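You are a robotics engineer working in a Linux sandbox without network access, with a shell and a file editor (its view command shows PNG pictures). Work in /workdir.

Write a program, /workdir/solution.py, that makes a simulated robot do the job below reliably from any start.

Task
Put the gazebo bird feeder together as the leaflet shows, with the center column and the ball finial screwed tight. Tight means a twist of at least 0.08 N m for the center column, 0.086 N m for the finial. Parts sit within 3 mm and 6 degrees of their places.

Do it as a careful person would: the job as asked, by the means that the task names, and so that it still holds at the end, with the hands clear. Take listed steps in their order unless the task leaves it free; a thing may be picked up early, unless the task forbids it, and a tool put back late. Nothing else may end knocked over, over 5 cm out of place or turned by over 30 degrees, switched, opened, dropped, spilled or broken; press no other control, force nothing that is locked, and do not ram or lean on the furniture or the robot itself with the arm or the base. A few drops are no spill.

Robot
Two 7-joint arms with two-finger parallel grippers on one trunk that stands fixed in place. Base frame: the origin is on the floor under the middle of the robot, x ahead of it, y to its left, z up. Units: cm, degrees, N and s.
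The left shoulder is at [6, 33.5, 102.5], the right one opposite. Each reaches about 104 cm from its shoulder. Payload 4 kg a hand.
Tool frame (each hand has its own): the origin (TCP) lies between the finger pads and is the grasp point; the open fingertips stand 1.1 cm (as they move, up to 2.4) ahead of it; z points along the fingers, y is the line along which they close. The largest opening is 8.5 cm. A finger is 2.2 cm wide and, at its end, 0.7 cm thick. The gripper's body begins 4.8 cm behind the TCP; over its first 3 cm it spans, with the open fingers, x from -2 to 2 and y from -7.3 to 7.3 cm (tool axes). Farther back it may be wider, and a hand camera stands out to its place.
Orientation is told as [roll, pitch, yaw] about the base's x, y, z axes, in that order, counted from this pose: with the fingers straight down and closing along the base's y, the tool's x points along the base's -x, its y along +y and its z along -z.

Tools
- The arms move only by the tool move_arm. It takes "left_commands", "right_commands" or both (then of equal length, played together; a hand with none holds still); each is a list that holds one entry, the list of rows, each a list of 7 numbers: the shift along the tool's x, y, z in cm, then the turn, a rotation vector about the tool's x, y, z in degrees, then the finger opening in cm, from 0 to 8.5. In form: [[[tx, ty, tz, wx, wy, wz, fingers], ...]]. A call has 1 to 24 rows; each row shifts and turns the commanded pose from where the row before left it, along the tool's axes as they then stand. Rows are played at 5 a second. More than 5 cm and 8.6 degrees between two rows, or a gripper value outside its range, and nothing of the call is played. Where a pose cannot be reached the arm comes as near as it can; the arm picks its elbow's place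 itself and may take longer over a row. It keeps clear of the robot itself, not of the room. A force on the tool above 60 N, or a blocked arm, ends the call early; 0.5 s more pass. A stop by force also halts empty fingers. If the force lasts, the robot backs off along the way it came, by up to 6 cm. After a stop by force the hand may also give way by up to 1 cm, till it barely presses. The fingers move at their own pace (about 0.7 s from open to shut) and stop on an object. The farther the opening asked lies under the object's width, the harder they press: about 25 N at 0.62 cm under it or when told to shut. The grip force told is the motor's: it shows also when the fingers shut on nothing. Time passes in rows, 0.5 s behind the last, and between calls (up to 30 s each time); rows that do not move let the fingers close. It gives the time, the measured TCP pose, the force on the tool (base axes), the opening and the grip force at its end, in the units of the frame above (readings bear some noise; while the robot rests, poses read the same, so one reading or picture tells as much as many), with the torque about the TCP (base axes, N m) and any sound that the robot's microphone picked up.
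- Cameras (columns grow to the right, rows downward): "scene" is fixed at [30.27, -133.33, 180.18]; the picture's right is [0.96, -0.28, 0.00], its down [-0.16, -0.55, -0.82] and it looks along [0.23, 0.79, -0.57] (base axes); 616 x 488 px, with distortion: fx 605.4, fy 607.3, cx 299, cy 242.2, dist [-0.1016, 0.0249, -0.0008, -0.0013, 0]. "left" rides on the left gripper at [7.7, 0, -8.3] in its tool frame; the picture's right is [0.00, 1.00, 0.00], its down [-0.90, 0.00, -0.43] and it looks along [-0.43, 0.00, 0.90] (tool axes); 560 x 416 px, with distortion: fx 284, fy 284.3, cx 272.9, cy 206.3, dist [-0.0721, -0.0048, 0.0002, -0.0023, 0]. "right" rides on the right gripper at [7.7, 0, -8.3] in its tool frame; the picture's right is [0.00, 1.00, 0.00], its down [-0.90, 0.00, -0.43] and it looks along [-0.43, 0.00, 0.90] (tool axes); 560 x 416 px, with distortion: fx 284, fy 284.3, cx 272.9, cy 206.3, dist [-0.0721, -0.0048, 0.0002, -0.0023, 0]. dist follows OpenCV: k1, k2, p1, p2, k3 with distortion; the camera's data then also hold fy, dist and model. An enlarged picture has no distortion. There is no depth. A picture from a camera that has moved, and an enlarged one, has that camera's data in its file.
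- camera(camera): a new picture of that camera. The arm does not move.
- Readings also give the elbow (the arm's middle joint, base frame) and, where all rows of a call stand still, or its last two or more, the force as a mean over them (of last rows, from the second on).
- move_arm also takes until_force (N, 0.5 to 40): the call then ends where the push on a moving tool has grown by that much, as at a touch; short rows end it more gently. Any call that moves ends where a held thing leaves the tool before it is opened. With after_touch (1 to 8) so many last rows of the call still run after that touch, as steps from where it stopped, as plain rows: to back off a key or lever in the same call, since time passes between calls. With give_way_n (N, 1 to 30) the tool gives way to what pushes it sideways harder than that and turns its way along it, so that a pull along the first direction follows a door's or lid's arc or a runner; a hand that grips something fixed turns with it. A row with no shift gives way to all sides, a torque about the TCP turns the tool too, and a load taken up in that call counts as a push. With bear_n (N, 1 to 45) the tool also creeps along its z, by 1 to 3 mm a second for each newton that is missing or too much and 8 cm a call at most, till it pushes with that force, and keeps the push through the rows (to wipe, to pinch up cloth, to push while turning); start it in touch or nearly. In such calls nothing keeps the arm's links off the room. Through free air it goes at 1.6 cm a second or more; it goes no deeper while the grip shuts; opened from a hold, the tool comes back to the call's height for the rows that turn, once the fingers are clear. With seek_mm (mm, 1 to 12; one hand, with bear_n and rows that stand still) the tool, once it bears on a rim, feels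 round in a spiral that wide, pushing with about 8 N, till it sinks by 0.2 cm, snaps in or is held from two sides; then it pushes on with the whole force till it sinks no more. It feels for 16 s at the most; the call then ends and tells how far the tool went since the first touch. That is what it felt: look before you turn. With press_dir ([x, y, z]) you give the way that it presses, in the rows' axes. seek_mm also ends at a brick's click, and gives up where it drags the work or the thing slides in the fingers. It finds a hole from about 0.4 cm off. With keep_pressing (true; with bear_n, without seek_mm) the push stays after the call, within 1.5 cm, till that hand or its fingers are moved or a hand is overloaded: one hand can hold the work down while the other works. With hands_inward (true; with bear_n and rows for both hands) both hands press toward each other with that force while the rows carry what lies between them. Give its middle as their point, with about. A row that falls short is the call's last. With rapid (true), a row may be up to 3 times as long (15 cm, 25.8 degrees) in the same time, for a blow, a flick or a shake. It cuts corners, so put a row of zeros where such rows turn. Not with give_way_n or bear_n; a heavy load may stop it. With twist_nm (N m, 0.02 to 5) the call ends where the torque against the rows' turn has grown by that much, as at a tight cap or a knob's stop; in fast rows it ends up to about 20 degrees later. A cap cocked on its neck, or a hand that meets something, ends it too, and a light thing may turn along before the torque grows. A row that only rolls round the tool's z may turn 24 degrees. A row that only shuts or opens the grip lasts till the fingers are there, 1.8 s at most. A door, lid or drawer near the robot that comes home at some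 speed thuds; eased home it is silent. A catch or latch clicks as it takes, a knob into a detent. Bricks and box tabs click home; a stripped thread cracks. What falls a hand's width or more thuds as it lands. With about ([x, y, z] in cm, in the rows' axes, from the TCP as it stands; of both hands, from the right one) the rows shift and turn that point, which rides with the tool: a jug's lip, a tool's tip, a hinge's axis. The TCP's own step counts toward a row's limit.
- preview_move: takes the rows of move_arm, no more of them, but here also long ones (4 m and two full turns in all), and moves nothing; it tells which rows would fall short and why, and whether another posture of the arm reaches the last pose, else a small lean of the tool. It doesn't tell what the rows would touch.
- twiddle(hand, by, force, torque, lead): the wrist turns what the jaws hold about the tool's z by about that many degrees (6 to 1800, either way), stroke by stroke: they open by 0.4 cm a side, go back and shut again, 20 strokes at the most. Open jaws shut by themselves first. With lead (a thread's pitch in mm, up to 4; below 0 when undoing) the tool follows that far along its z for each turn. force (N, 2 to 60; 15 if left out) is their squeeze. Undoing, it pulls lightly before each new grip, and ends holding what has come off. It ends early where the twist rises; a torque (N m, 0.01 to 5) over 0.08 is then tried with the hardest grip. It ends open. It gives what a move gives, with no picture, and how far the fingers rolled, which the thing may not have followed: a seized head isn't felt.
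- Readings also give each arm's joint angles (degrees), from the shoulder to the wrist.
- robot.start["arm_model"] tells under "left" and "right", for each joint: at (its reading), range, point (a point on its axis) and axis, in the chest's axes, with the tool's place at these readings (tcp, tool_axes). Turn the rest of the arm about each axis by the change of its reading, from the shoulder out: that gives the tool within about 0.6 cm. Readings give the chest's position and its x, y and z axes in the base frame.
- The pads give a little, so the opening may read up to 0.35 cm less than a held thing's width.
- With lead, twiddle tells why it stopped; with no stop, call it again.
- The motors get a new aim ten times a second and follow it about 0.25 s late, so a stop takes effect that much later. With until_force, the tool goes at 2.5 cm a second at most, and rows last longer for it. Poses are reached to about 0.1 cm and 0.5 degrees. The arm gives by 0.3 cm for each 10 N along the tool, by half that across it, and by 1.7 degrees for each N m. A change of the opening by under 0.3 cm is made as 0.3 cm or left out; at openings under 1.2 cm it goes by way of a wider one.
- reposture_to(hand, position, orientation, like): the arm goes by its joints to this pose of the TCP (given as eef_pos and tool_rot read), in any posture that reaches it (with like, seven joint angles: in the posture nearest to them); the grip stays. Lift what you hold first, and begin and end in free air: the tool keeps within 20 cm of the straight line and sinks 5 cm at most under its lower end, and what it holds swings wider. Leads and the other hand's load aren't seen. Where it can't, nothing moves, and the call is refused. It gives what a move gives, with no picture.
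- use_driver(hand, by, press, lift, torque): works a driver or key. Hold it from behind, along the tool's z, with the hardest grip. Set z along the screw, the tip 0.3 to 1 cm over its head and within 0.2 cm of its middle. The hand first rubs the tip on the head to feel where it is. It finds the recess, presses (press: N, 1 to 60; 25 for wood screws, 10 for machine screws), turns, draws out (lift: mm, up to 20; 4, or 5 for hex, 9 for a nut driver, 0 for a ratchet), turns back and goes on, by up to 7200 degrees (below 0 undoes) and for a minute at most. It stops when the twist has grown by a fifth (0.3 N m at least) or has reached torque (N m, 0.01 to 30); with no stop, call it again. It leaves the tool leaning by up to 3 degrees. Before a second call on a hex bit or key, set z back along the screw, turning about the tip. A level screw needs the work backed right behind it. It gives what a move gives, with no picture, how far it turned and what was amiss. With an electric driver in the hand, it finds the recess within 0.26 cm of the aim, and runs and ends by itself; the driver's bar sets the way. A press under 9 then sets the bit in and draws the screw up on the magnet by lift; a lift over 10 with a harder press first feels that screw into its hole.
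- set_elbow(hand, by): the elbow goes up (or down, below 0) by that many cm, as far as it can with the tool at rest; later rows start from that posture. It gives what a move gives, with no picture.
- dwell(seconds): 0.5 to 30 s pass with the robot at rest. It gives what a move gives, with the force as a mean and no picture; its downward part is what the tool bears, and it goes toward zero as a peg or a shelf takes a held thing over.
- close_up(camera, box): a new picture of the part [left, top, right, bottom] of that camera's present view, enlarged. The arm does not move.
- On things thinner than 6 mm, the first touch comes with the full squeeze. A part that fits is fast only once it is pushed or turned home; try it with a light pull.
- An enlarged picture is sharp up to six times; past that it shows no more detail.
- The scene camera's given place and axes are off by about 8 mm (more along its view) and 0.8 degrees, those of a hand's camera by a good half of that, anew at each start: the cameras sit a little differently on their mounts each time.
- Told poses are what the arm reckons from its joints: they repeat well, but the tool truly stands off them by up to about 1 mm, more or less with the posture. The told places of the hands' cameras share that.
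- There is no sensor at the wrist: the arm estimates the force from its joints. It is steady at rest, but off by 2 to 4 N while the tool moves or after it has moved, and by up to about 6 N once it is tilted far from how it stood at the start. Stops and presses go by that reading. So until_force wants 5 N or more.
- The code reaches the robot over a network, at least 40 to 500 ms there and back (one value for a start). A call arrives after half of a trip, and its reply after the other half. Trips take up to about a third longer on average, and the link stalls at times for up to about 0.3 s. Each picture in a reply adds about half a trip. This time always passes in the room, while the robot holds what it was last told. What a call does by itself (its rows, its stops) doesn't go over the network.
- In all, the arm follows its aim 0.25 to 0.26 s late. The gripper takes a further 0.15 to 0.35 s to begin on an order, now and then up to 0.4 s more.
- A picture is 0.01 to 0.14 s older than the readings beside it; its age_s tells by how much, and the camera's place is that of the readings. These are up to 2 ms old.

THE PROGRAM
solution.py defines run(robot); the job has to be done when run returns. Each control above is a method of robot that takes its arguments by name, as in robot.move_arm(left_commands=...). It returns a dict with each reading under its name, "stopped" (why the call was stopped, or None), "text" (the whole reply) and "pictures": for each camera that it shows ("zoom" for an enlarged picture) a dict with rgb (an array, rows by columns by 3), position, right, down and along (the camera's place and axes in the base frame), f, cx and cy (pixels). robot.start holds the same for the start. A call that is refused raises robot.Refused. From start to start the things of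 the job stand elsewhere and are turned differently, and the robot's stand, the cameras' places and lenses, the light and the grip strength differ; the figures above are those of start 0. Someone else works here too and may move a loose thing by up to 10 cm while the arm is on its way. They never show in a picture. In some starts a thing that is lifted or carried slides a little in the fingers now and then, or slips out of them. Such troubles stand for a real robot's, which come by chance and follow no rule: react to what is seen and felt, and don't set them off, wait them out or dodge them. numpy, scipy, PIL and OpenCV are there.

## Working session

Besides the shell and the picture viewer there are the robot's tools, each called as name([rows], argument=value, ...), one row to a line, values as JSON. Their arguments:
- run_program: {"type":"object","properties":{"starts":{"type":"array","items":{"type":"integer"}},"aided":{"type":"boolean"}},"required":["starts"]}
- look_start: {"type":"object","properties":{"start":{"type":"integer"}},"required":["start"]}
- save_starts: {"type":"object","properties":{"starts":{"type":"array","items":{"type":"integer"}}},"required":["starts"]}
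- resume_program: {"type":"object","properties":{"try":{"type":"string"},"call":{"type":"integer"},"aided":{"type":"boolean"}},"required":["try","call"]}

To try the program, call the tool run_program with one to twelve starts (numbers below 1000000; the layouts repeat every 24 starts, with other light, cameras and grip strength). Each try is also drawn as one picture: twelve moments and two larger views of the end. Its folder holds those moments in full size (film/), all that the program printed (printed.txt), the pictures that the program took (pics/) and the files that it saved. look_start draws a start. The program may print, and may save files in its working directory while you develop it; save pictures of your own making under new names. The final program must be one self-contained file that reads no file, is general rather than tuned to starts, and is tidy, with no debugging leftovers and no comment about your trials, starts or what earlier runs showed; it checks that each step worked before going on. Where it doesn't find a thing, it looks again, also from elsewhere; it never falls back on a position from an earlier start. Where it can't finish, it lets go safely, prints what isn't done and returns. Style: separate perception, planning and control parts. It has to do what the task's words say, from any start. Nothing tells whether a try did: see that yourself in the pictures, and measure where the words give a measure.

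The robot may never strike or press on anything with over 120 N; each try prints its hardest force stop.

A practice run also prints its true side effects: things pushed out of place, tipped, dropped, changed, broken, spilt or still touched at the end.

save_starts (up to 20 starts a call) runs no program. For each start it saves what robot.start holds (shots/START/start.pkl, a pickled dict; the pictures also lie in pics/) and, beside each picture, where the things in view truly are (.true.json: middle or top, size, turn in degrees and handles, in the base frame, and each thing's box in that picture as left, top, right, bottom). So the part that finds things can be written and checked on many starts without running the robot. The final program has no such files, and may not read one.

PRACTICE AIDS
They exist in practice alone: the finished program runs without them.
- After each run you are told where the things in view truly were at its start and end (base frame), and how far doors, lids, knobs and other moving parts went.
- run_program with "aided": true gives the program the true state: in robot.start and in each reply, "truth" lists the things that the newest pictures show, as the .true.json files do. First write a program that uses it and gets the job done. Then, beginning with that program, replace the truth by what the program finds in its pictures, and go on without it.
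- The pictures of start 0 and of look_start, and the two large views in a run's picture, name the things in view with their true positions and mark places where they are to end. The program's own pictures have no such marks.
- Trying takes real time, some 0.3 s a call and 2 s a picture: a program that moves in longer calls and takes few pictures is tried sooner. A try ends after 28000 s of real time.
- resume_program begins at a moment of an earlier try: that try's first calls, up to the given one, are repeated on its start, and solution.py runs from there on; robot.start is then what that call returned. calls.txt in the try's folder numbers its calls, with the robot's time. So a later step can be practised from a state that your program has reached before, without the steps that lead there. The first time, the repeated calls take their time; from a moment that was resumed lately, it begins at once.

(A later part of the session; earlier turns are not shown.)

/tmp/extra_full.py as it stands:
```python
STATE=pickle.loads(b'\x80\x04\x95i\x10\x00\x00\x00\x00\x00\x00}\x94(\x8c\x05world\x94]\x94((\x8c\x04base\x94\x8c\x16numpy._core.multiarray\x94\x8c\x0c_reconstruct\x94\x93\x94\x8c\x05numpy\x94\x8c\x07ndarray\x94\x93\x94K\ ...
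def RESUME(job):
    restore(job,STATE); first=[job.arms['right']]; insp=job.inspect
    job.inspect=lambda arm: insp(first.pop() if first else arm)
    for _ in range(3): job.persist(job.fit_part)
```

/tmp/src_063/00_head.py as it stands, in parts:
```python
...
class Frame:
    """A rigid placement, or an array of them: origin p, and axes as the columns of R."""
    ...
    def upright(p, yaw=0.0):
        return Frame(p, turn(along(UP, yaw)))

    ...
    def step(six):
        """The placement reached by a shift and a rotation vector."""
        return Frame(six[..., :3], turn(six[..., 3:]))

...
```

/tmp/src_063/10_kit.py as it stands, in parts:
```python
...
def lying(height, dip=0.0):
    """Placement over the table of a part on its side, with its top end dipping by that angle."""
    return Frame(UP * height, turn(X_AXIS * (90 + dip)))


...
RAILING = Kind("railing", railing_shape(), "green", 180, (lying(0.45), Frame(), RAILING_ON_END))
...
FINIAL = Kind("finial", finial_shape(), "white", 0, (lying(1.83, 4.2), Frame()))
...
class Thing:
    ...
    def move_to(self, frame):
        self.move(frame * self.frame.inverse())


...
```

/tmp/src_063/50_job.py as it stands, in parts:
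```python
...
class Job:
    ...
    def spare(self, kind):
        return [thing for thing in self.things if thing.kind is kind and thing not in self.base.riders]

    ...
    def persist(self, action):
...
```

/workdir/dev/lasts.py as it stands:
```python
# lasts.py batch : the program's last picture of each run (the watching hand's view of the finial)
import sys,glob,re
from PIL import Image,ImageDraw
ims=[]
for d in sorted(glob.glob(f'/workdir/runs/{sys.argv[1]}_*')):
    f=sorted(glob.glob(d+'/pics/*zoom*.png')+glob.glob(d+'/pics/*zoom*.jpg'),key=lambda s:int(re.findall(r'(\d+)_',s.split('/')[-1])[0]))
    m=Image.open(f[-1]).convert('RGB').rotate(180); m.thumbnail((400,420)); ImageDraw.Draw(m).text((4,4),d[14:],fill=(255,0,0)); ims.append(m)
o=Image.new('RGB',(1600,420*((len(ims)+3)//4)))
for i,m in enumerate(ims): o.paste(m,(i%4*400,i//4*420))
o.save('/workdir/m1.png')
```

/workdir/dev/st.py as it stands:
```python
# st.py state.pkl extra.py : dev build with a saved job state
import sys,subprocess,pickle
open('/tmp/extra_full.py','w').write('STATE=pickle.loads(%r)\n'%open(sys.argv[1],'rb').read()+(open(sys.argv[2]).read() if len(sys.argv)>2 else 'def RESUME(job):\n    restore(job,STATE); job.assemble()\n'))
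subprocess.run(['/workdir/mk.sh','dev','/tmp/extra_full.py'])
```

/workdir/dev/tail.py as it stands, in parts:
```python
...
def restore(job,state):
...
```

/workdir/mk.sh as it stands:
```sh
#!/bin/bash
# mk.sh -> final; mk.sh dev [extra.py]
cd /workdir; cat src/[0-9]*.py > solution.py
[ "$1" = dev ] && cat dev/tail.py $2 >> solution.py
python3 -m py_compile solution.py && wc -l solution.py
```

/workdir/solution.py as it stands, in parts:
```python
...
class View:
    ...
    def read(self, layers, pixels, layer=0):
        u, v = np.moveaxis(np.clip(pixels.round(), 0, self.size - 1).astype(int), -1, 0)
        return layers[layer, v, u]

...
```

View /workdir/runs/064_start253/film.png

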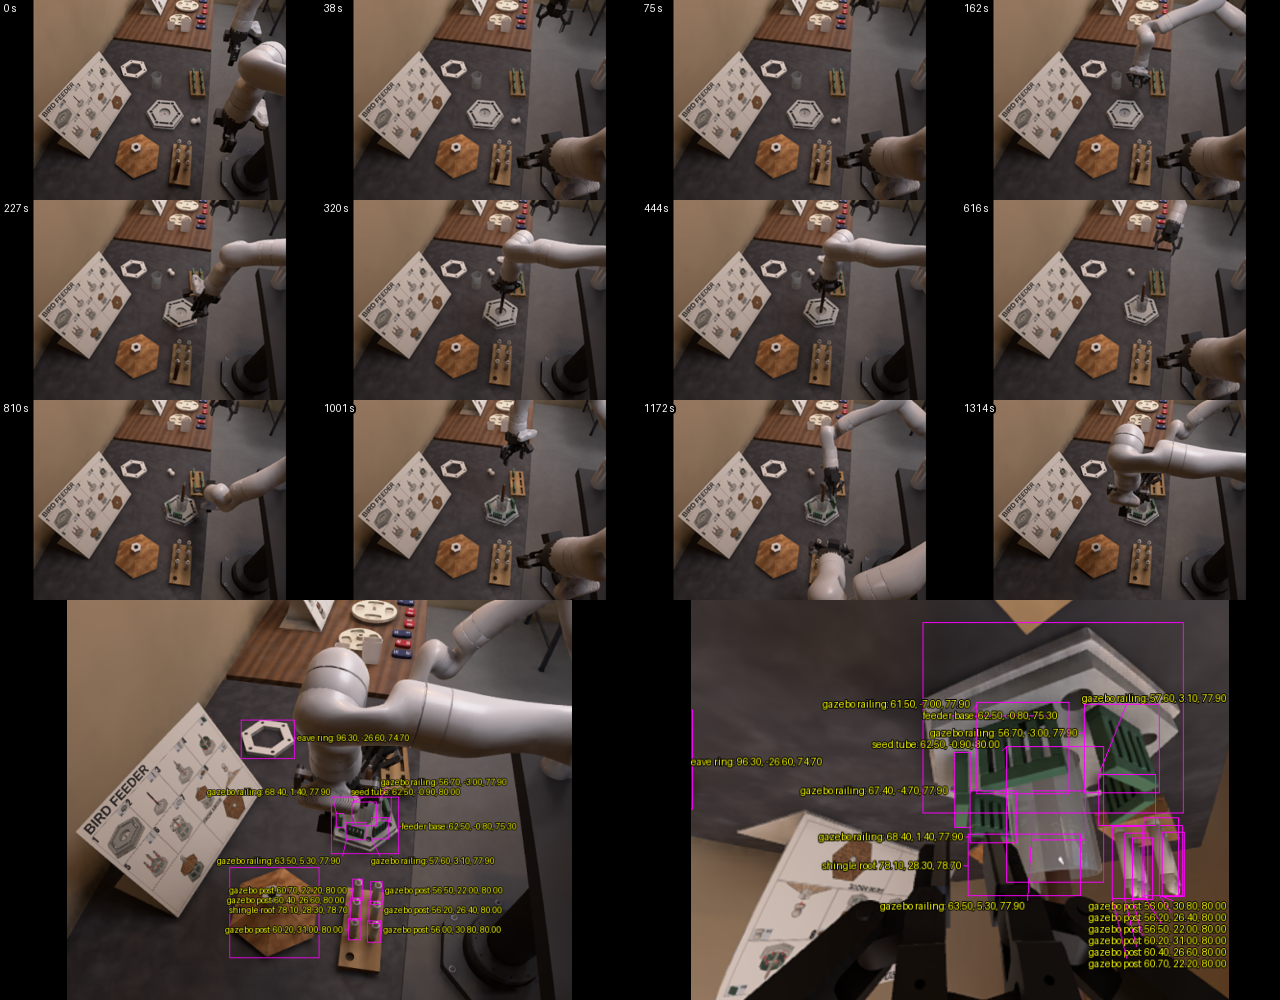

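```bash
cd /workdir; cat > /tmp/x253.py <<'E'
def RESUME(job):
    restore(job,STATE)
    job.spare(FINIAL)[0].move_to(Frame.upright((73.65,-28.89,74),-133.3)*lying(1.83,4.2))
    part=job.part; job.loose.remove(part); job.base.riders.append(part); job.fitted[part]=job.steps.pop(0); job.part=None
    while job.step.kind is RAILING: job.persist(job.fit_part)
    job.persist(job.fit_part)
E
python3 dev/st.py /tmp/s253b.pkl /tmp/x253.py
```

```text
2374 solution.py
```

resume_program(try="062_start253", call=401)

```text
start 253: the program ran to its end; ended at 1396 s after 190 calls; force stops 0; side effects: none; picture: runs/065_start253/film.png
truly, at the start (base frame, cm): feeder base middle [70.3, 3.8, 75.3], turned -173.0 degrees; gazebo post middle [56.0, 30.8, 80.0], turned -86.0 degrees; gazebo post middle [56.2, 26.4, 80.0], turned -86.0 degrees; gazebo post middle [56.5, 22.0, 80.0], turned -86.0 degrees; shingle roof middle [78.1, 28.3, 78.7], turned -84.0 degrees; gazebo post middle [60.2, 31.0, 80.0], turned -86.0 degrees; gazebo post middle [60.4, 26.6, 80.0], turned -86.0 degrees; gazebo post middle [60.7, 22.2, 80.0], turned -86.0 degrees; eave ring middle [96.3, -26.6, 74.7], turned 60.0 degrees; seed tube middle [78.9, -15.5, 78.8], turned 141.0 degrees; gazebo railing middle [52.7, -15.7, 77.3], turned -81.0 degrees; gazebo railing middle [53.6, -21.9, 77.3], turned -81.0 degrees; gazebo railing middle [54.6, -28.0, 77.3], turned -81.0 degrees; gazebo railing middle [57.0, -15.1, 77.3], turned -81.0 degrees; gazebo railing middle [58.0, -21.2, 77.3], turned -81.0 degrees; gazebo railing middle [58.9, -27.3, 77.3], turned -81.0 degrees
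truly, at the end (base frame, cm): feeder base middle [62.5, -0.8, 75.3], turned 51.0 degrees; gazebo post middle [56.0, 30.8, 80.0], turned -86.0 degrees; gazebo post middle [56.2, 26.4, 80.0], turned -86.0 degrees; gazebo post middle [69.7, -1.9, 80.6], turned -100.0 degrees; shingle roof middle [78.1, 28.3, 78.7], turned -84.0 degrees; gazebo post middle [60.2, 31.0, 80.0], turned -86.0 degrees; gazebo post middle [60.4, 26.6, 80.0], turned -86.0 degrees; gazebo post middle [60.7, 22.2, 80.0], turned -86.0 degrees; eave ring middle [96.3, -26.6, 74.7], turned 60.0 degrees; seed tube middle [62.5, -0.8, 80.0], turned 161.0 degrees; gazebo railing middle [57.7, 3.1, 77.9], turned 51.0 degrees; gazebo railing middle [56.7, -3.0, 77.9], turned -69.0 degrees; gazebo railing middle [63.6, 5.3, 77.9], turned 171.0 degrees; gazebo railing middle [67.4, -4.6, 77.9], turned -129.0 degrees; gazebo railing middle [68.4, 1.4, 77.9], turned -69.0 degrees; gazebo railing middle [61.5, -6.9, 77.9], turned 171.0 degrees
Looking again, as a railing seems to have shifted in its seat.
```

```bash
cd /workdir; ./mk.sh; awk 'length>120' solution.py; python3 -m pyflakes solution.py 2>/dev/null; python3 -c "import ast;ast.parse(open('solution.py').read())"; diff solution.py runs/062_start253/solution.py; rm -rf /tmp/src_066; cp -r src /tmp/src_066
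```

```text
2270 solution.py
825c825
<     """The support for a part in the hand. Where that is weak, it is first looked for swung far, and then slid far.
---
>     """The support for a part in the hand. Where that is weak, it is first looked for swung far, and then slid far."""
827,835c827,828
<     Edges of other things may run on in line with the part's own, so a slide has to show without them as well.
<     """
< 
<     def merit(evidence):
<         share, count = support([thing], evidence, things)
<         return (share - 0.55) * count
< 
<     def try_out(frames, evidence, slide, swing, margin):
<         findings = [(max(merit(evidence), 0) + margin, thing.frame)]
---
>     def try_out(frames, slide, swing, least_merit):
>         findings = [(least_merit, thing.frame)]
838c831,832
<             search(Guess.held(thing, tool, slide, swing), evidence, things)
---
>             search(Guess.held(thing, tool, slide, swing), views, things)
>             agreeing, seen = support([thing], views, things)
840c834
<                 findings.append((merit(evidence), thing.frame))
---
>                 findings.append(((agreeing - 0.55) * seen, thing.frame))
841a836
>         return support([thing], views, things)
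843c838,839
<     if support([thing], views, things)[0] < 0.5:
---
>     share, count = support([thing], views, things)
>     if share < 0.5:
845,858c841,845
<         try_out(swings * thing.frame, views, 0.8, 8, 9)
<     if support([thing], views, things)[0] < 0.8:
<         leftovers = [view.without([other for other in things if other is not thing]) for view in views]
<         try_out(thing.frame * Frame(along(UP, (-3, -2, -1, 1, 2, 3))), views + leftovers, 0.4, 2, 27)
<     return support([thing], views, things)[0]
< 
< 
< def dislodged(rider, carrier, views, things):
<     """Whether some view bears out a rider's being in its seat far less than it does the whole carrier."""
<     for view in views:
<         share, count = support([rider], [view], things)
<         if count > 60 and share < 0.47 * support(carrier.family, [view], things)[0]:
<             return True
<     return False
---
>         share, count = try_out(swings * thing.frame, 0.8, 8, 9)
>     if share < 0.8:
>         slides = Frame(along(UP, (-3, -2, -1, 1, 2, 3)))
>         share, count = try_out(thing.frame * slides, 0.4, 2, max(share - 0.55, 0) * count + 12)
>     return share
1540,1543c1527
<     """A placement, a straight and roomy way off, from which that hand sees clearly more of the part, or None.
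< 
<     A railing that is seen edge on hardly shows how it sits in its own plane.
<     """
---
>     """A placement, a straight and roomy way off, from which that hand sees clearly more of the part, or None."""
1553,1556c1537
<     eyes = (tools * CAMERA_ON_TOOL).p
<     seen = np.array([in_sight(eye, skin, [t for t in things if t is not part]).mean() for eye in eyes])
<     if part.kind is RAILING:
<         seen *= np.minimum(abs(unit(part.frame.into(eyes))[:, 1]) / 0.45, 1)
---
>     seen = [in_sight(eye, skin, [t for t in things if t is not part]).mean() for eye in (tools * CAMERA_ON_TOOL).p]
1833,1837d1813
<     @property
<     def height(self):
<         """How high the part in work stands over its seat."""
<         return self.part.frame.p[2] - self.seat.p[2]
< 
1845c1821
<         """Count the part as a thing of its own, no longer as a rider. If it was fitted, that step is due again."""
---
>         """Count the part as a thing of its own, no longer as a rider."""
1847,1848d1822
<         if part in self.fitted:
<             self.steps.insert(0, self.fitted.pop(part))
1900a1875,1876
>             if rider in self.fitted:
>                 self.steps.insert(0, self.fitted.pop(rider))
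1971,1972c1947,1949
<         """See that the part stands over its seat, and how high. Gives the views."""
<         part, height, views = self.part, self.height, self.observe(arm)
---
>         """See that the part stands over its seat, and give how high."""
>         part, views = self.part, self.observe(arm)
>         height = part.frame.p[2] - self.seat.p[2]
1982,1990c1959
<         return views
< 
<     def review(self, kind, views):
<         """See that none of the fitted parts of a kind has tipped in its seat or left it."""
<         for part in [rider for rider in self.base.riders if rider.kind is kind]:
<             if dislodged(part, self.base, views, self.things):
<                 self.part, self.origin = part, part.frame
<                 self.single_out(part)
<                 raise Mishap(f"a {kind.name} seems to have shifted in its seat")
---
>         return part.frame.p[2] - self.seat.p[2]
2102,2103c2071
<         self.inspect(arm)
<         turns, due, signs, torques = 0, 0, 0, []
---
>         height, turns, due, signs, torques = self.inspect(arm), 0, 0, 0, []
2105d2072
<             height = self.height
2114,2116c2081,2083
<             views = self.inspect(arm)
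<             if self.height < 0.2:
<                 signs += int(height - self.height < 0.04) + int(torques[-1] - torques[0] > step.twist)
---
>             before, height = height, self.inspect(arm)
>             if height < 0.2:
>                 signs += int(before - height < 0.04) + int(torques[-1] - torques[0] > step.twist)
2118c2085
<                 return views
---
>                 return
2205c2172,2175
<         views = self.screw() if step.turns else self.inspect(arm)
---
>         if step.turns:
>             self.screw()
>         else:
>             self.inspect(arm)
2211,2212d2180
<         if step.kind in (RAILING, POST) and self.setbacks < 2:
<             self.review(step.kind, views)
```

run_program(starts=[254,255,256,257,258,259,260,277])

```text
start 254: the program ran to its end; ended at 2018 s after 1005 calls; force stops 0; side effects: none; picture: runs/066_start254/film.png
truly, at the start (base frame, cm): feeder base middle [71.5, 4.0, 75.3], turned -90.0 degrees; gazebo post middle [53.6, 29.4, 80.0], turned -98.0 degrees; gazebo post middle [52.9, 25.0, 80.0], turned -98.0 degrees; gazebo post middle [52.3, 20.6, 80.0], turned -98.0 degrees; shingle roof middle [78.2, 35.7, 78.7], turned -105.0 degrees; gazebo post middle [57.7, 28.7, 80.0], turned -98.0 degrees; gazebo post middle [57.1, 24.4, 80.0], turned -98.0 degrees; gazebo post middle [56.5, 20.0, 80.0], turned -98.0 degrees; eave ring middle [78.4, -20.7, 74.7], turned 133.0 degrees; seed tube middle [86.1, 4.8, 78.8], turned -162.0 degrees; gazebo railing middle [52.9, -12.3, 77.3], turned -83.0 degrees; gazebo railing middle [53.7, -18.4, 77.3], turned -83.0 degrees; gazebo railing middle [54.4, -24.6, 77.3], turned -83.0 degrees; gazebo railing middle [57.3, -11.7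, 77.3], turned -83.0 degrees; gazebo railing middle [58.0, -17.9, 77.3], turned -83.0 degrees; gazebo railing middle [58.8, -24.1, 77.3], turned -83.0 degrees
truly, at the end (base frame, cm): feeder base middle [60.6, 3.2, 75.3], turned 101.0 degrees; gazebo post middle [59.3, 10.3, 80.6], turned 146.0 degrees; gazebo post middle [66.1, 7.9, 80.6], turned 131.0 degrees; gazebo post middle [55.2, -1.5, 80.6], turned 116.0 degrees; shingle roof middle [60.7, 3.3, 90.1], turned 101.0 degrees; gazebo post middle [62.0, -3.8, 80.6], turned 101.0 degrees; gazebo post middle [53.9, 5.6, 80.6], turned 116.0 degrees; gazebo post middle [67.5, 0.9, 80.6], turned 160.0 degrees; eave ring middle [60.7, 3.2, 85.5], turned 41.0 degrees; seed tube middle [60.6, 3.2, 80.0], turned 165.0 degrees; gazebo railing middle [66.8, 4.5, 77.9], turned -79.0 degrees; gazebo railing middle [54.5, 2.0, 77.9], turned -79.0 degrees; gazebo railing middle [56.5, 7.9, 77.9], turned 41.0 degrees; gazebo railing middle [58.7, -2.7, 77.9], turned 161.0 degrees; gazebo railing middle [62.6, 9.2, 77.9], turned 161.0 degrees; gazebo railing middle [64.8, -1.4, 77.9], turned 41.0 degrees
Looking again, as the left hand's fingers met something.
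Looking again, as the base slipped out of the fingers.
The bird feeder is put together.

start 255: the program ran to its end; ended at 1800 s after 923 calls; force stops 0; side effects: none; picture: runs/066_start255/film.png
truly, at the start (base frame, cm): feeder base middle [73.8, 4.7, 75.3], turned 174.0 degrees; gazebo post middle [54.3, 30.4, 80.0], turned -87.0 degrees; gazebo post middle [54.6, 26.0, 80.0], turned -87.0 degrees; gazebo post middle [54.8, 21.6, 80.0], turned -87.0 degrees; shingle roof middle [76.3, 31.9, 78.7], turned 21.0 degrees; gazebo post middle [58.5, 30.6, 80.0], turned -87.0 degrees; gazebo post middle [58.8, 26.2, 80.0], turned -87.0 degrees; gazebo post middle [59.0, 21.9, 80.0], turned -87.0 degrees; eave ring middle [62.3, -37.4, 74.7], turned 9.0 degrees; seed tube middle [80.2, -11.4, 78.8], turned 21.0 degrees; gazebo railing middle [54.5, -9.6, 77.3], turned -99.0 degrees; gazebo railing middle [53.4, -15.8, 77.3], turned -99.0 degrees; gazebo railing middle [52.4, -21.9, 77.3], turned -99.0 degrees; gazebo railing middle [58.8, -10.4, 77.3], turned -99.0 degrees; gazebo railing middle [57.8, -16.5, 77.3], turned -99.0 degrees; gazebo railing middle [56.8, -22.6, 77.3], turned -99.0 degrees
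truly, at the end (base frame, cm): feeder base middle [61.9, 4.7, 75.3], turned -149.0 degrees; gazebo post middle [61.8, 11.9, 80.6], turned -120.0 degrees; gazebo post middle [68.0, 8.4, 80.6], turned -150.0 degrees; gazebo post middle [62.0, -2.5, 80.6], turned -134.0 degrees; shingle roof middle [61.9, 4.6, 90.1], turned 31.0 degrees; gazebo post middle [55.6, 1.0, 80.6], turned -164.0 degrees; gazebo post middle [55.6, 8.2, 80.6], turned -134.0 degrees; gazebo post middle [68.1, 1.2, 80.6], turned -120.0 degrees; eave ring middle [61.9, 4.7, 85.5], turned -29.0 degrees; seed tube middle [61.9, 4.7, 80.0], turned -19.0 degrees; gazebo railing middle [68.1, 4.8, 77.9], turned -89.0 degrees; gazebo railing middle [58.8, -0.8, 77.9], turned -29.0 degrees; gazebo railing middle [58.6, 10.0, 77.9], turned -149.0 degrees; gazebo railing middle [55.6, 4.6, 77.9], turned 91.0 degrees; gazebo railing middle [65.1, -0.7, 77.9], turned -149.0 degrees; gazebo railing middle [64.8, 10.2, 77.9], turned 151.0 degrees
The bird feeder is put together.

start 256: the program ran to its end; ended at 1772 s after 927 calls; force stops 0; side effects: none; picture: runs/066_start256/film.png
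truly, at the start (base frame, cm): feeder base middle [77.1, 9.9, 75.3], turned -11.0 degrees; gazebo post middle [54.7, 33.1, 80.0], turned -90.0 degrees; gazebo post middle [54.7, 28.7, 80.0], turned -90.0 degrees; gazebo post middle [54.6, 24.3, 80.0], turned -90.0 degrees; shingle roof middle [73.4, 37.9, 78.7], turned 97.0 degrees; gazebo post middle [58.9, 33.1, 80.0], turned -90.0 degrees; gazebo post middle [58.9, 28.7, 80.0], turned -90.0 degrees; gazebo post middle [58.8, 24.3, 80.0], turned -90.0 degrees; eave ring middle [75.1, -31.7, 74.7], turned -97.0 degrees; seed tube middle [70.3, -8.6, 78.8], turned 168.0 degrees; gazebo railing middle [52.3, -8.8, 77.3], turned -88.0 degrees; gazebo railing middle [52.5, -15.0, 77.3], turned -88.0 degrees; gazebo railing middle [52.7, -21.2, 77.3], turned -88.0 degrees; gazebo railing middle [56.7, -8.7, 77.3], turned -88.0 degrees; gazebo railing middle [56.9, -14.9, 77.3], turned -88.0 degrees; gazebo railing middle [57.1, -21.1, 77.3], turned -88.0 degrees
truly, at the end (base frame, cm): feeder base middle [64.3, 4.0, 75.3], turned -143.0 degrees; gazebo post middle [71.0, 1.1, 80.6], turned -127.0 degrees; gazebo post middle [58.6, -0.4, 80.6], turned -53.0 degrees; gazebo post middle [63.4, 11.1, 80.6], turned -83.0 degrees; shingle roof middle [64.3, 3.9, 90.1], turned 37.0 degrees; gazebo post middle [70.1, 8.3, 80.6], turned -144.0 degrees; gazebo post middle [57.7, 6.8, 80.6], turned -112.0 degrees; gazebo post middle [65.2, -3.2, 80.6], turned -128.0 degrees; eave ring middle [64.3, 4.0, 85.5], turned -143.0 degrees; seed tube middle [64.3, 3.9, 80.0], turned 142.0 degrees; gazebo railing middle [66.7, 9.8, 77.9], turned -23.0 degrees; gazebo railing middle [62.0, -1.8, 77.9], turned -23.0 degrees; gazebo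 railing middle [58.1, 3.1, 77.9], turned 97.0 degrees; gazebo railing middle [60.5, 8.9, 77.9], turned -143.0 degrees; gazebo railing middle [70.5, 4.8, 77.9], turned -83.0 degrees; gazebo railing middle [68.1, -1.0, 77.9], turned -142.0 degrees
The bird feeder is put together.

start 257: the program ran to its end; ended at 2208 s after 971 calls; force stops 0; side effects: none; picture: runs/066_start257/film.png
truly, at the start (base frame, cm): feeder base middle [73.2, 9.3, 75.3], turned 91.0 degrees; gazebo post middle [53.8, 26.1, 80.0], turned -77.0 degrees; gazebo post middle [54.7, 21.8, 80.0], turned -77.0 degrees; gazebo post middle [55.7, 17.5, 80.0], turned -77.0 degrees; shingle roof middle [88.6, 37.2, 78.7], turned -78.0 degrees; gazebo post middle [57.9, 27.0, 80.0], turned -77.0 degrees; gazebo post middle [58.8, 22.7, 80.0], turned -77.0 degrees; gazebo post middle [59.8, 18.4, 80.0], turned -77.0 degrees; eave ring middle [76.7, -25.7, 74.7], turned -80.0 degrees; seed tube middle [66.1, -8.9, 78.8], turned -38.0 degrees; gazebo railing middle [53.8, -7.3, 77.3], turned -88.0 degrees; gazebo railing middle [54.0, -13.5, 77.3], turned -88.0 degrees; gazebo railing middle [54.2, -19.7, 77.3], turned -88.0 degrees; gazebo railing middle [58.2, -7.1, 77.3], turned -88.0 degrees; gazebo railing middle [58.4, -13.3, 77.3], turned -88.0 degrees; gazebo railing middle [58.6, -19.5, 77.3], turned -88.0 degrees
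truly, at the end (base frame, cm): feeder base middle [66.7, 4.8, 75.3], turned -169.0 degrees; gazebo post middle [62.0, 10.3, 80.6], turned -64.0 degrees; gazebo post middle [69.1, 11.6, 80.6], turned -169.0 degrees; gazebo post middle [71.4, -0.6, 80.6], turned -94.0 degrees; shingle roof middle [66.7, 4.7, 90.1], turned -170.0 degrees; gazebo post middle [59.6, 3.5, 80.6], turned -65.0 degrees; gazebo post middle [64.3, -2.0, 80.6], turned -109.0 degrees; gazebo post middle [73.7, 6.1, 80.6], turned -34.0 degrees; eave ring middle [66.6, 4.9, 85.5], turned -50.0 degrees; seed tube middle [66.7, 4.8, 80.0], turned -28.0 degrees; gazebo railing middle [67.9, -1.3, 77.9], turned 11.0 degrees; gazebo railing middle [62.0, 0.7, 77.9], turned -49.0 degrees; gazebo railing middle [65.5, 10.9, 77.9], turned -169.0 degrees; gazebo railing middle [60.8, 6.8, 77.9], turned 71.0 degrees; gazebo railing middle [71.4, 9.0, 77.9], turned -49.0 degrees; gazebo railing middle [72.6, 2.8, 77.9], turned -109.0 degrees
The bird feeder is put together.

start 258: the program ran to its end; ended at 2066 s after 997 calls; force stops 0; side effects: none; picture: runs/066_start258/film.png
truly, at the start (base frame, cm): feeder base middle [74.4, 14.5, 75.3], turned -74.0 degrees; gazebo post middle [54.0, 40.5, 80.0], turned -89.0 degrees; gazebo post middle [54.1, 36.1, 80.0], turned -89.0 degrees; gazebo post middle [54.2, 31.7, 80.0], turned -89.0 degrees; shingle roof middle [74.8, 47.4, 78.7], turned 105.0 degrees; gazebo post middle [58.2, 40.5, 80.0], turned -89.0 degrees; gazebo post middle [58.3, 36.1, 80.0], turned -89.0 degrees; gazebo post middle [58.4, 31.7, 80.0], turned -89.0 degrees; eave ring middle [82.0, -28.8, 74.7], turned 175.0 degrees; seed tube middle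 [68.8, -4.4, 78.8], turned 167.0 degrees; gazebo railing middle [55.0, -2.3, 77.3], turned -90.0 degrees; gazebo railing middle [55.0, -8.5, 77.3], turned -90.0 degrees; gazebo railing middle [55.0, -14.7, 77.3], turned -90.0 degrees; gazebo railing middle [59.4, -2.3, 77.3], turned -90.0 degrees; gazebo railing middle [59.4, -8.5, 77.3], turned -90.0 degrees; gazebo railing middle [59.4, -14.7, 77.3], turned -90.0 degrees
truly, at the end (base frame, cm): feeder base middle [63.1, 12.4, 75.3], turned -89.0 degrees; gazebo post middle [63.0, 19.7, 80.6], turned -30.0 degrees; gazebo post middle [69.4, 8.9, 80.6], turned 1.0 degrees; gazebo post middle [63.2, 5.3, 80.6], turned 0.0 degrees; shingle roof middle [63.2, 12.4, 90.1], turned -149.0 degrees; gazebo post middle [56.8, 16.0, 80.6], turned -29.0 degrees; gazebo post middle [56.9, 8.8, 80.6], turned 31.0 degrees; gazebo post middle [69.3, 16.2, 80.6], turned -29.0 degrees; eave ring middle [63.1, 12.5, 85.5], turned -149.0 degrees; seed tube middle [63.1, 12.5, 80.0], turned 175.0 degrees; gazebo railing middle [59.9, 17.8, 77.9], turned 31.0 degrees; gazebo railing middle [60.2, 7.0, 77.9], turned -29.0 degrees; gazebo railing middle [69.4, 12.6, 77.9], turned 91.0 degrees; gazebo railing middle [66.1, 17.9, 77.9], turned -29.0 degrees; gazebo railing middle [66.4, 7.1, 77.9], turned 31.0 degrees; gazebo railing middle [56.9, 12.3, 77.9], turned -88.0 degrees
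Looking again, as the base is not where it was.
The bird feeder is put together.

start 259: the program ran to its end; ended at 1932 s after 1006 calls; force stops 0; side effects: none; picture: runs/066_start259/film.png
truly, at the start (base frame, cm): feeder base middle [77.2, -2.7, 75.3], turned -166.0 degrees; gazebo post middle [54.9, 22.3, 80.0], turned -95.0 degrees; gazebo post middle [54.5, 17.9, 80.0], turned -95.0 degrees; gazebo post middle [54.1, 13.5, 80.0], turned -95.0 degrees; shingle roof middle [78.0, 36.1, 78.7], turned 24.0 degrees; gazebo post middle [59.0, 21.9, 80.0], turned -95.0 degrees; gazebo post middle [58.7, 17.5, 80.0], turned -95.0 degrees; gazebo post middle [58.3, 13.2, 80.0], turned -95.0 degrees; eave ring middle [75.4, -35.7, 74.7], turned 60.0 degrees; seed tube middle [74.6, -19.3, 78.8], turned 79.0 degrees; gazebo railing middle [53.7, -22.5, 77.3], turned -87.0 degrees; gazebo railing middle [54.1, -28.7, 77.3], turned -87.0 degrees; gazebo railing middle [54.4, -34.9, 77.3], turned -87.0 degrees; gazebo railing middle [58.1, -22.3, 77.3], turned -87.0 degrees; gazebo railing middle [58.5, -28.5, 77.3], turned -87.0 degrees; gazebo railing middle [58.8, -34.7, 77.3], turned -87.0 degrees
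truly, at the end (base frame, cm): feeder base middle [62.9, -4.7, 75.3], turned -17.0 degrees; gazebo post middle [69.7, -6.9, 80.6], turned -149.0 degrees; gazebo post middle [57.6, -9.7, 80.6], turned 178.0 degrees; gazebo post middle [56.0, -2.6, 80.6], turned -167.0 degrees; shingle roof middle [62.8, -4.7, 90.1], turned -77.0 degrees; gazebo post middle [64.5, -11.8, 80.6], turned -167.0 degrees; gazebo post middle [61.3, 2.2, 80.6], turned 178.0 degrees; gazebo post middle [68.1, 0.1, 80.6], turned -137.0 degrees; eave ring middle [62.9, -4.8, 85.5], turned -17.0 degrees; seed tube middle [62.9, -4.7, 80.0], turned 18.0 degrees; gazebo railing middle [68.9, -3.3, 77.9], turned -77.0 degrees; gazebo railing middle [58.6, -0.2, 77.9], turned -137.0 degrees; gazebo railing middle [61.1, -10.8, 77.9], turned 163.0 degrees; gazebo railing middle [67.2, -9.3, 77.9], turned -137.0 degrees; gazebo railing middle [56.8, -6.2, 77.9], turned -77.0 degrees; gazebo railing middle [64.6, 1.3, 77.9], turned 163.0 degrees
Looking again, as the seed tube slipped out of the fingers.
The bird feeder is put together.

start 260: the program ran to its end; ended at 2082 s after 925 calls; force stops 0; side effects: none; picture: runs/066_start260/film.png
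truly, at the start (base frame, cm): feeder base middle [75.1, 4.4, 75.3], turned -93.0 degrees; gazebo post middle [54.3, 28.9, 80.0], turned -86.0 degrees; gazebo post middle [54.5, 24.5, 80.0], turned -86.0 degrees; gazebo post middle [54.8, 20.1, 80.0], turned -86.0 degrees; shingle roof middle [76.9, 31.2, 78.7], turned -102.0 degrees; gazebo post middle [58.5, 29.2, 80.0], turned -86.0 degrees; gazebo post middle [58.7, 24.8, 80.0], turned -86.0 degrees; gazebo post middle [59.0, 20.4, 80.0], turned -86.0 degrees; eave ring middle [71.6, -41.1, 74.7], turned 57.0 degrees; seed tube middle [71.0, -14.6, 78.8], turned -75.0 degrees; gazebo railing middle [53.3, -11.0, 77.3], turned -85.0 degrees; gazebo railing middle [53.8, -17.1, 77.3], turned -85.0 degrees; gazebo railing middle [54.4, -23.3, 77.3], turned -85.0 degrees; gazebo railing middle [57.7, -10.6, 77.3], turned -85.0 degrees; gazebo railing middle [58.2, -16.7, 77.3], turned -85.0 degrees; gazebo railing middle [58.8, -22.9, 77.3], turned -85.0 degrees
truly, at the end (base frame, cm): feeder base middle [64.4, 0.9, 75.3], turned 57.0 degrees; gazebo post middle [57.3, 1.2, 80.6], turned -124.0 degrees; gazebo post middle [60.4, -5.2, 80.6], turned -153.0 degrees; gazebo post middle [61.2, 7.3, 80.6], turned -153.0 degrees; shingle roof middle [64.4, 0.8, 90.1], turned 177.0 degrees; gazebo post middle [68.4, 6.9, 80.6], turned -109.0 degrees; gazebo post middle [71.7, 0.5, 80.6], turned -108.0 degrees; gazebo post middle [67.7, -5.6, 80.6], turned -124.0 degrees; eave ring middle [64.5, 0.9, 85.5], turned 57.0 degrees; seed tube middle [64.4, 0.8, 80.0], turned -92.0 degrees; gazebo railing middle [64.7, 7.1, 77.9], turned -3.0 degrees; gazebo railing middle [58.9, -2.0, 77.9], turned -63.0 degrees; gazebo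 railing middle [64.1, -5.4, 77.9], turned -3.0 degrees; gazebo railing middle [69.7, -2.5, 77.9], turned -123.0 degrees; gazebo railing middle [59.1, 4.3, 77.9], turned -123.0 degrees; gazebo railing middle [70.0, 3.7, 77.9], turned 117.0 degrees
Looking again, as the seed tube is not where it was.
The bird feeder is put together.

start 277: the program ran to its end; ended at 1924 s after 911 calls; force stops 0; side effects: none; picture: runs/066_start277/film.png
truly, at the start (base frame, cm): feeder base middle [70.3, 3.8, 75.3], turned -173.0 degrees; gazebo post middle [56.0, 30.8, 80.0], turned -86.0 degrees; gazebo post middle [56.2, 26.4, 80.0], turned -86.0 degrees; gazebo post middle [56.5, 22.0, 80.0], turned -86.0 degrees; shingle roof middle [78.1, 28.3, 78.7], turned -84.0 degrees; gazebo post middle [60.2, 31.0, 80.0], turned -86.0 degrees; gazebo post middle [60.4, 26.6, 80.0], turned -86.0 degrees; gazebo post middle [60.7, 22.2, 80.0], turned -86.0 degrees; eave ring middle [96.3, -26.6, 74.7], turned 60.0 degrees; seed tube middle [78.9, -15.5, 78.8], turned 141.0 degrees; gazebo railing middle [52.7, -15.7, 77.3], turned -81.0 degrees; gazebo railing middle [53.6, -21.9, 77.3], turned -81.0 degrees; gazebo railing middle [54.6, -28.0, 77.3], turned -81.0 degrees; gazebo railing middle [57.0, -15.1, 77.3], turned -81.0 degrees; gazebo railing middle [58.0, -21.2, 77.3], turned -81.0 degrees; gazebo railing middle [58.9, -27.3, 77.3], turned -81.0 degrees
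truly, at the end (base frame, cm): feeder base middle [61.9, 0.8, 75.3], turned -113.0 degrees; gazebo post middle [64.8, 7.5, 80.6], turned 21.0 degrees; gazebo post middle [69.1, 1.7, 80.6], turned 83.0 degrees; gazebo post middle [57.6, 6.6, 80.6], turned 67.0 degrees; shingle roof middle [61.9, 0.9, 90.1], turned 67.0 degrees; gazebo post middle [54.8, 0.0, 80.6], turned 82.0 degrees; gazebo post middle [66.2, -5.0, 80.6], turned 81.0 degrees; gazebo post middle [59.0, -5.8, 80.6], turned 67.0 degrees; eave ring middle [61.9, 0.8, 85.5], turned -173.0 degrees; seed tube middle [61.9, 0.8, 80.0], turned -51.0 degrees; gazebo railing middle [56.9, -3.0, 77.9], turned 127.0 degrees; gazebo railing middle [66.9, 4.6, 77.9], turned 127.0 degrees; gazebo railing middle [56.1, 3.3, 77.9], turned 67.0 degrees; gazebo railing middle [61.1, 7.0, 77.9], turned -173.0 degrees; gazebo railing middle [62.7, -5.4, 77.9], turned -173.0 degrees; gazebo railing middle [67.7, -1.6, 77.9], turned 68.0 degrees
The bird feeder is put together.
```

```bash
cd /workdir; diff solution.py runs/066_start277/solution.py && echo same; python3 dev/lasts.py 066
```

```text
same
```

View /workdir/m1.png

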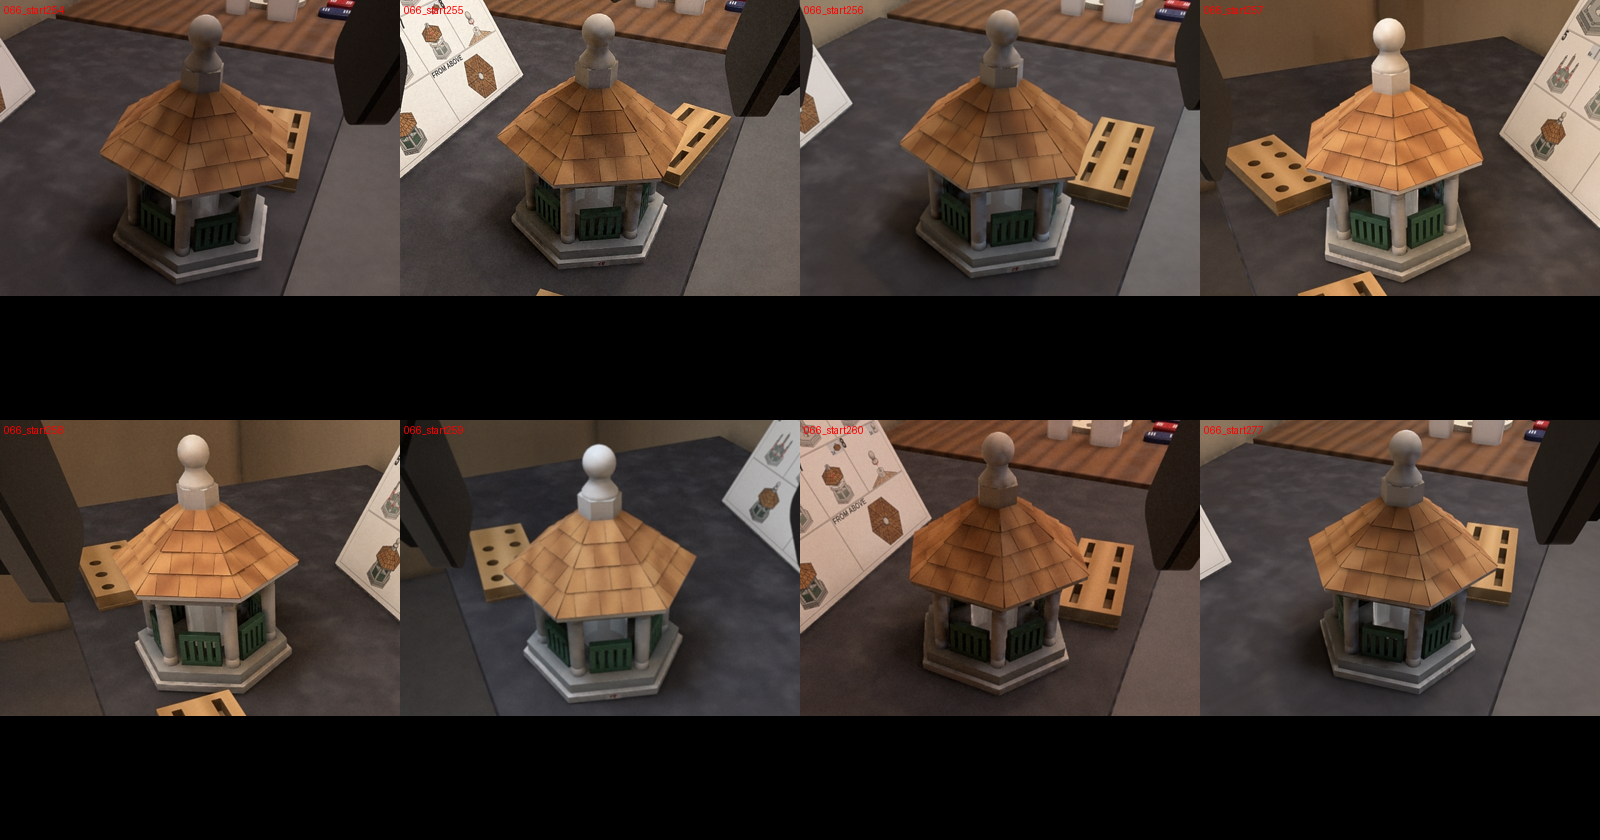

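```bash
cd /workdir; awk '$1<=125 {printf "%s:%s ", $1, substr($4,1,5)}' runs/066_start254/calls.txt; echo; ls runs/066_start254/pics | grep zoom.png | awk -F_ '$1<=190 {printf "%s ", $1}'
```

```text
1:move_ 2:move_ 3:repos 4:repos 5:repos 6:repos 7:repos 8:repos 9:move_ 10:move_ 11:repos 12:repos 13:repos 14:repos 15:repos 16:repos 17:move_ 18:close 19:move_ 20:close 21:move_ 22:close 23:move_ 24:move_ 25:move_ 26:move_ 27:move_ 28:close 29:move_ 30:close 31:move_ 32:close 33:move_ 34:move_ 35:move_ 36:move_ 37:move_ 38:move_ 39:move_ 40:move_ 41:set_e 42:close 43:move_ 44:move_ 45:move_ 46:move_ 47:move_ 48:move_ 49:move_ 50:move_ 51:move_ 52:move_ 53:move_ 54:close 55:close 56:move_ 57:move_ 58:move_ 59:move_ 60:move_ 61:move_ 62:move_ 63:move_ 64:move_ 65:close 66:move_ 67:move_ 68:move_ 69:move_ 70:move_ 71:move_ 72:move_ 73:move_ 74:move_ 75:move_ 76:move_ 77:move_ 78:move_ 79:close 80:move_ 81:close 82:move_ 83:close 84:move_ 85:move_ 86:move_ 87:move_ 88:move_ 89:close 90:move_ 91:close 92:move_ 93:close 94:move_ 95:move_ 96:move_ 97:move_ 98:move_ 99:move_ 100:move_ 101:move_ 102:move_ 103:set_e 104:close 105:move_ 106:move_ 107:move_ 108:move_ 109:move_ 110:move_ 111:move_ 112:move_ 113:move_ 114:move_ 115:move_ 116:move_ 117:move_ 118:move_ 119:move_ 120:set_e 121:move_ 122:close 123:move_ 124:close 125:move_ 
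026 029 031 039 042 044 058 073 074 086 102 104 107 114 116 118 131 152 154 156 164 166 168 182 
```

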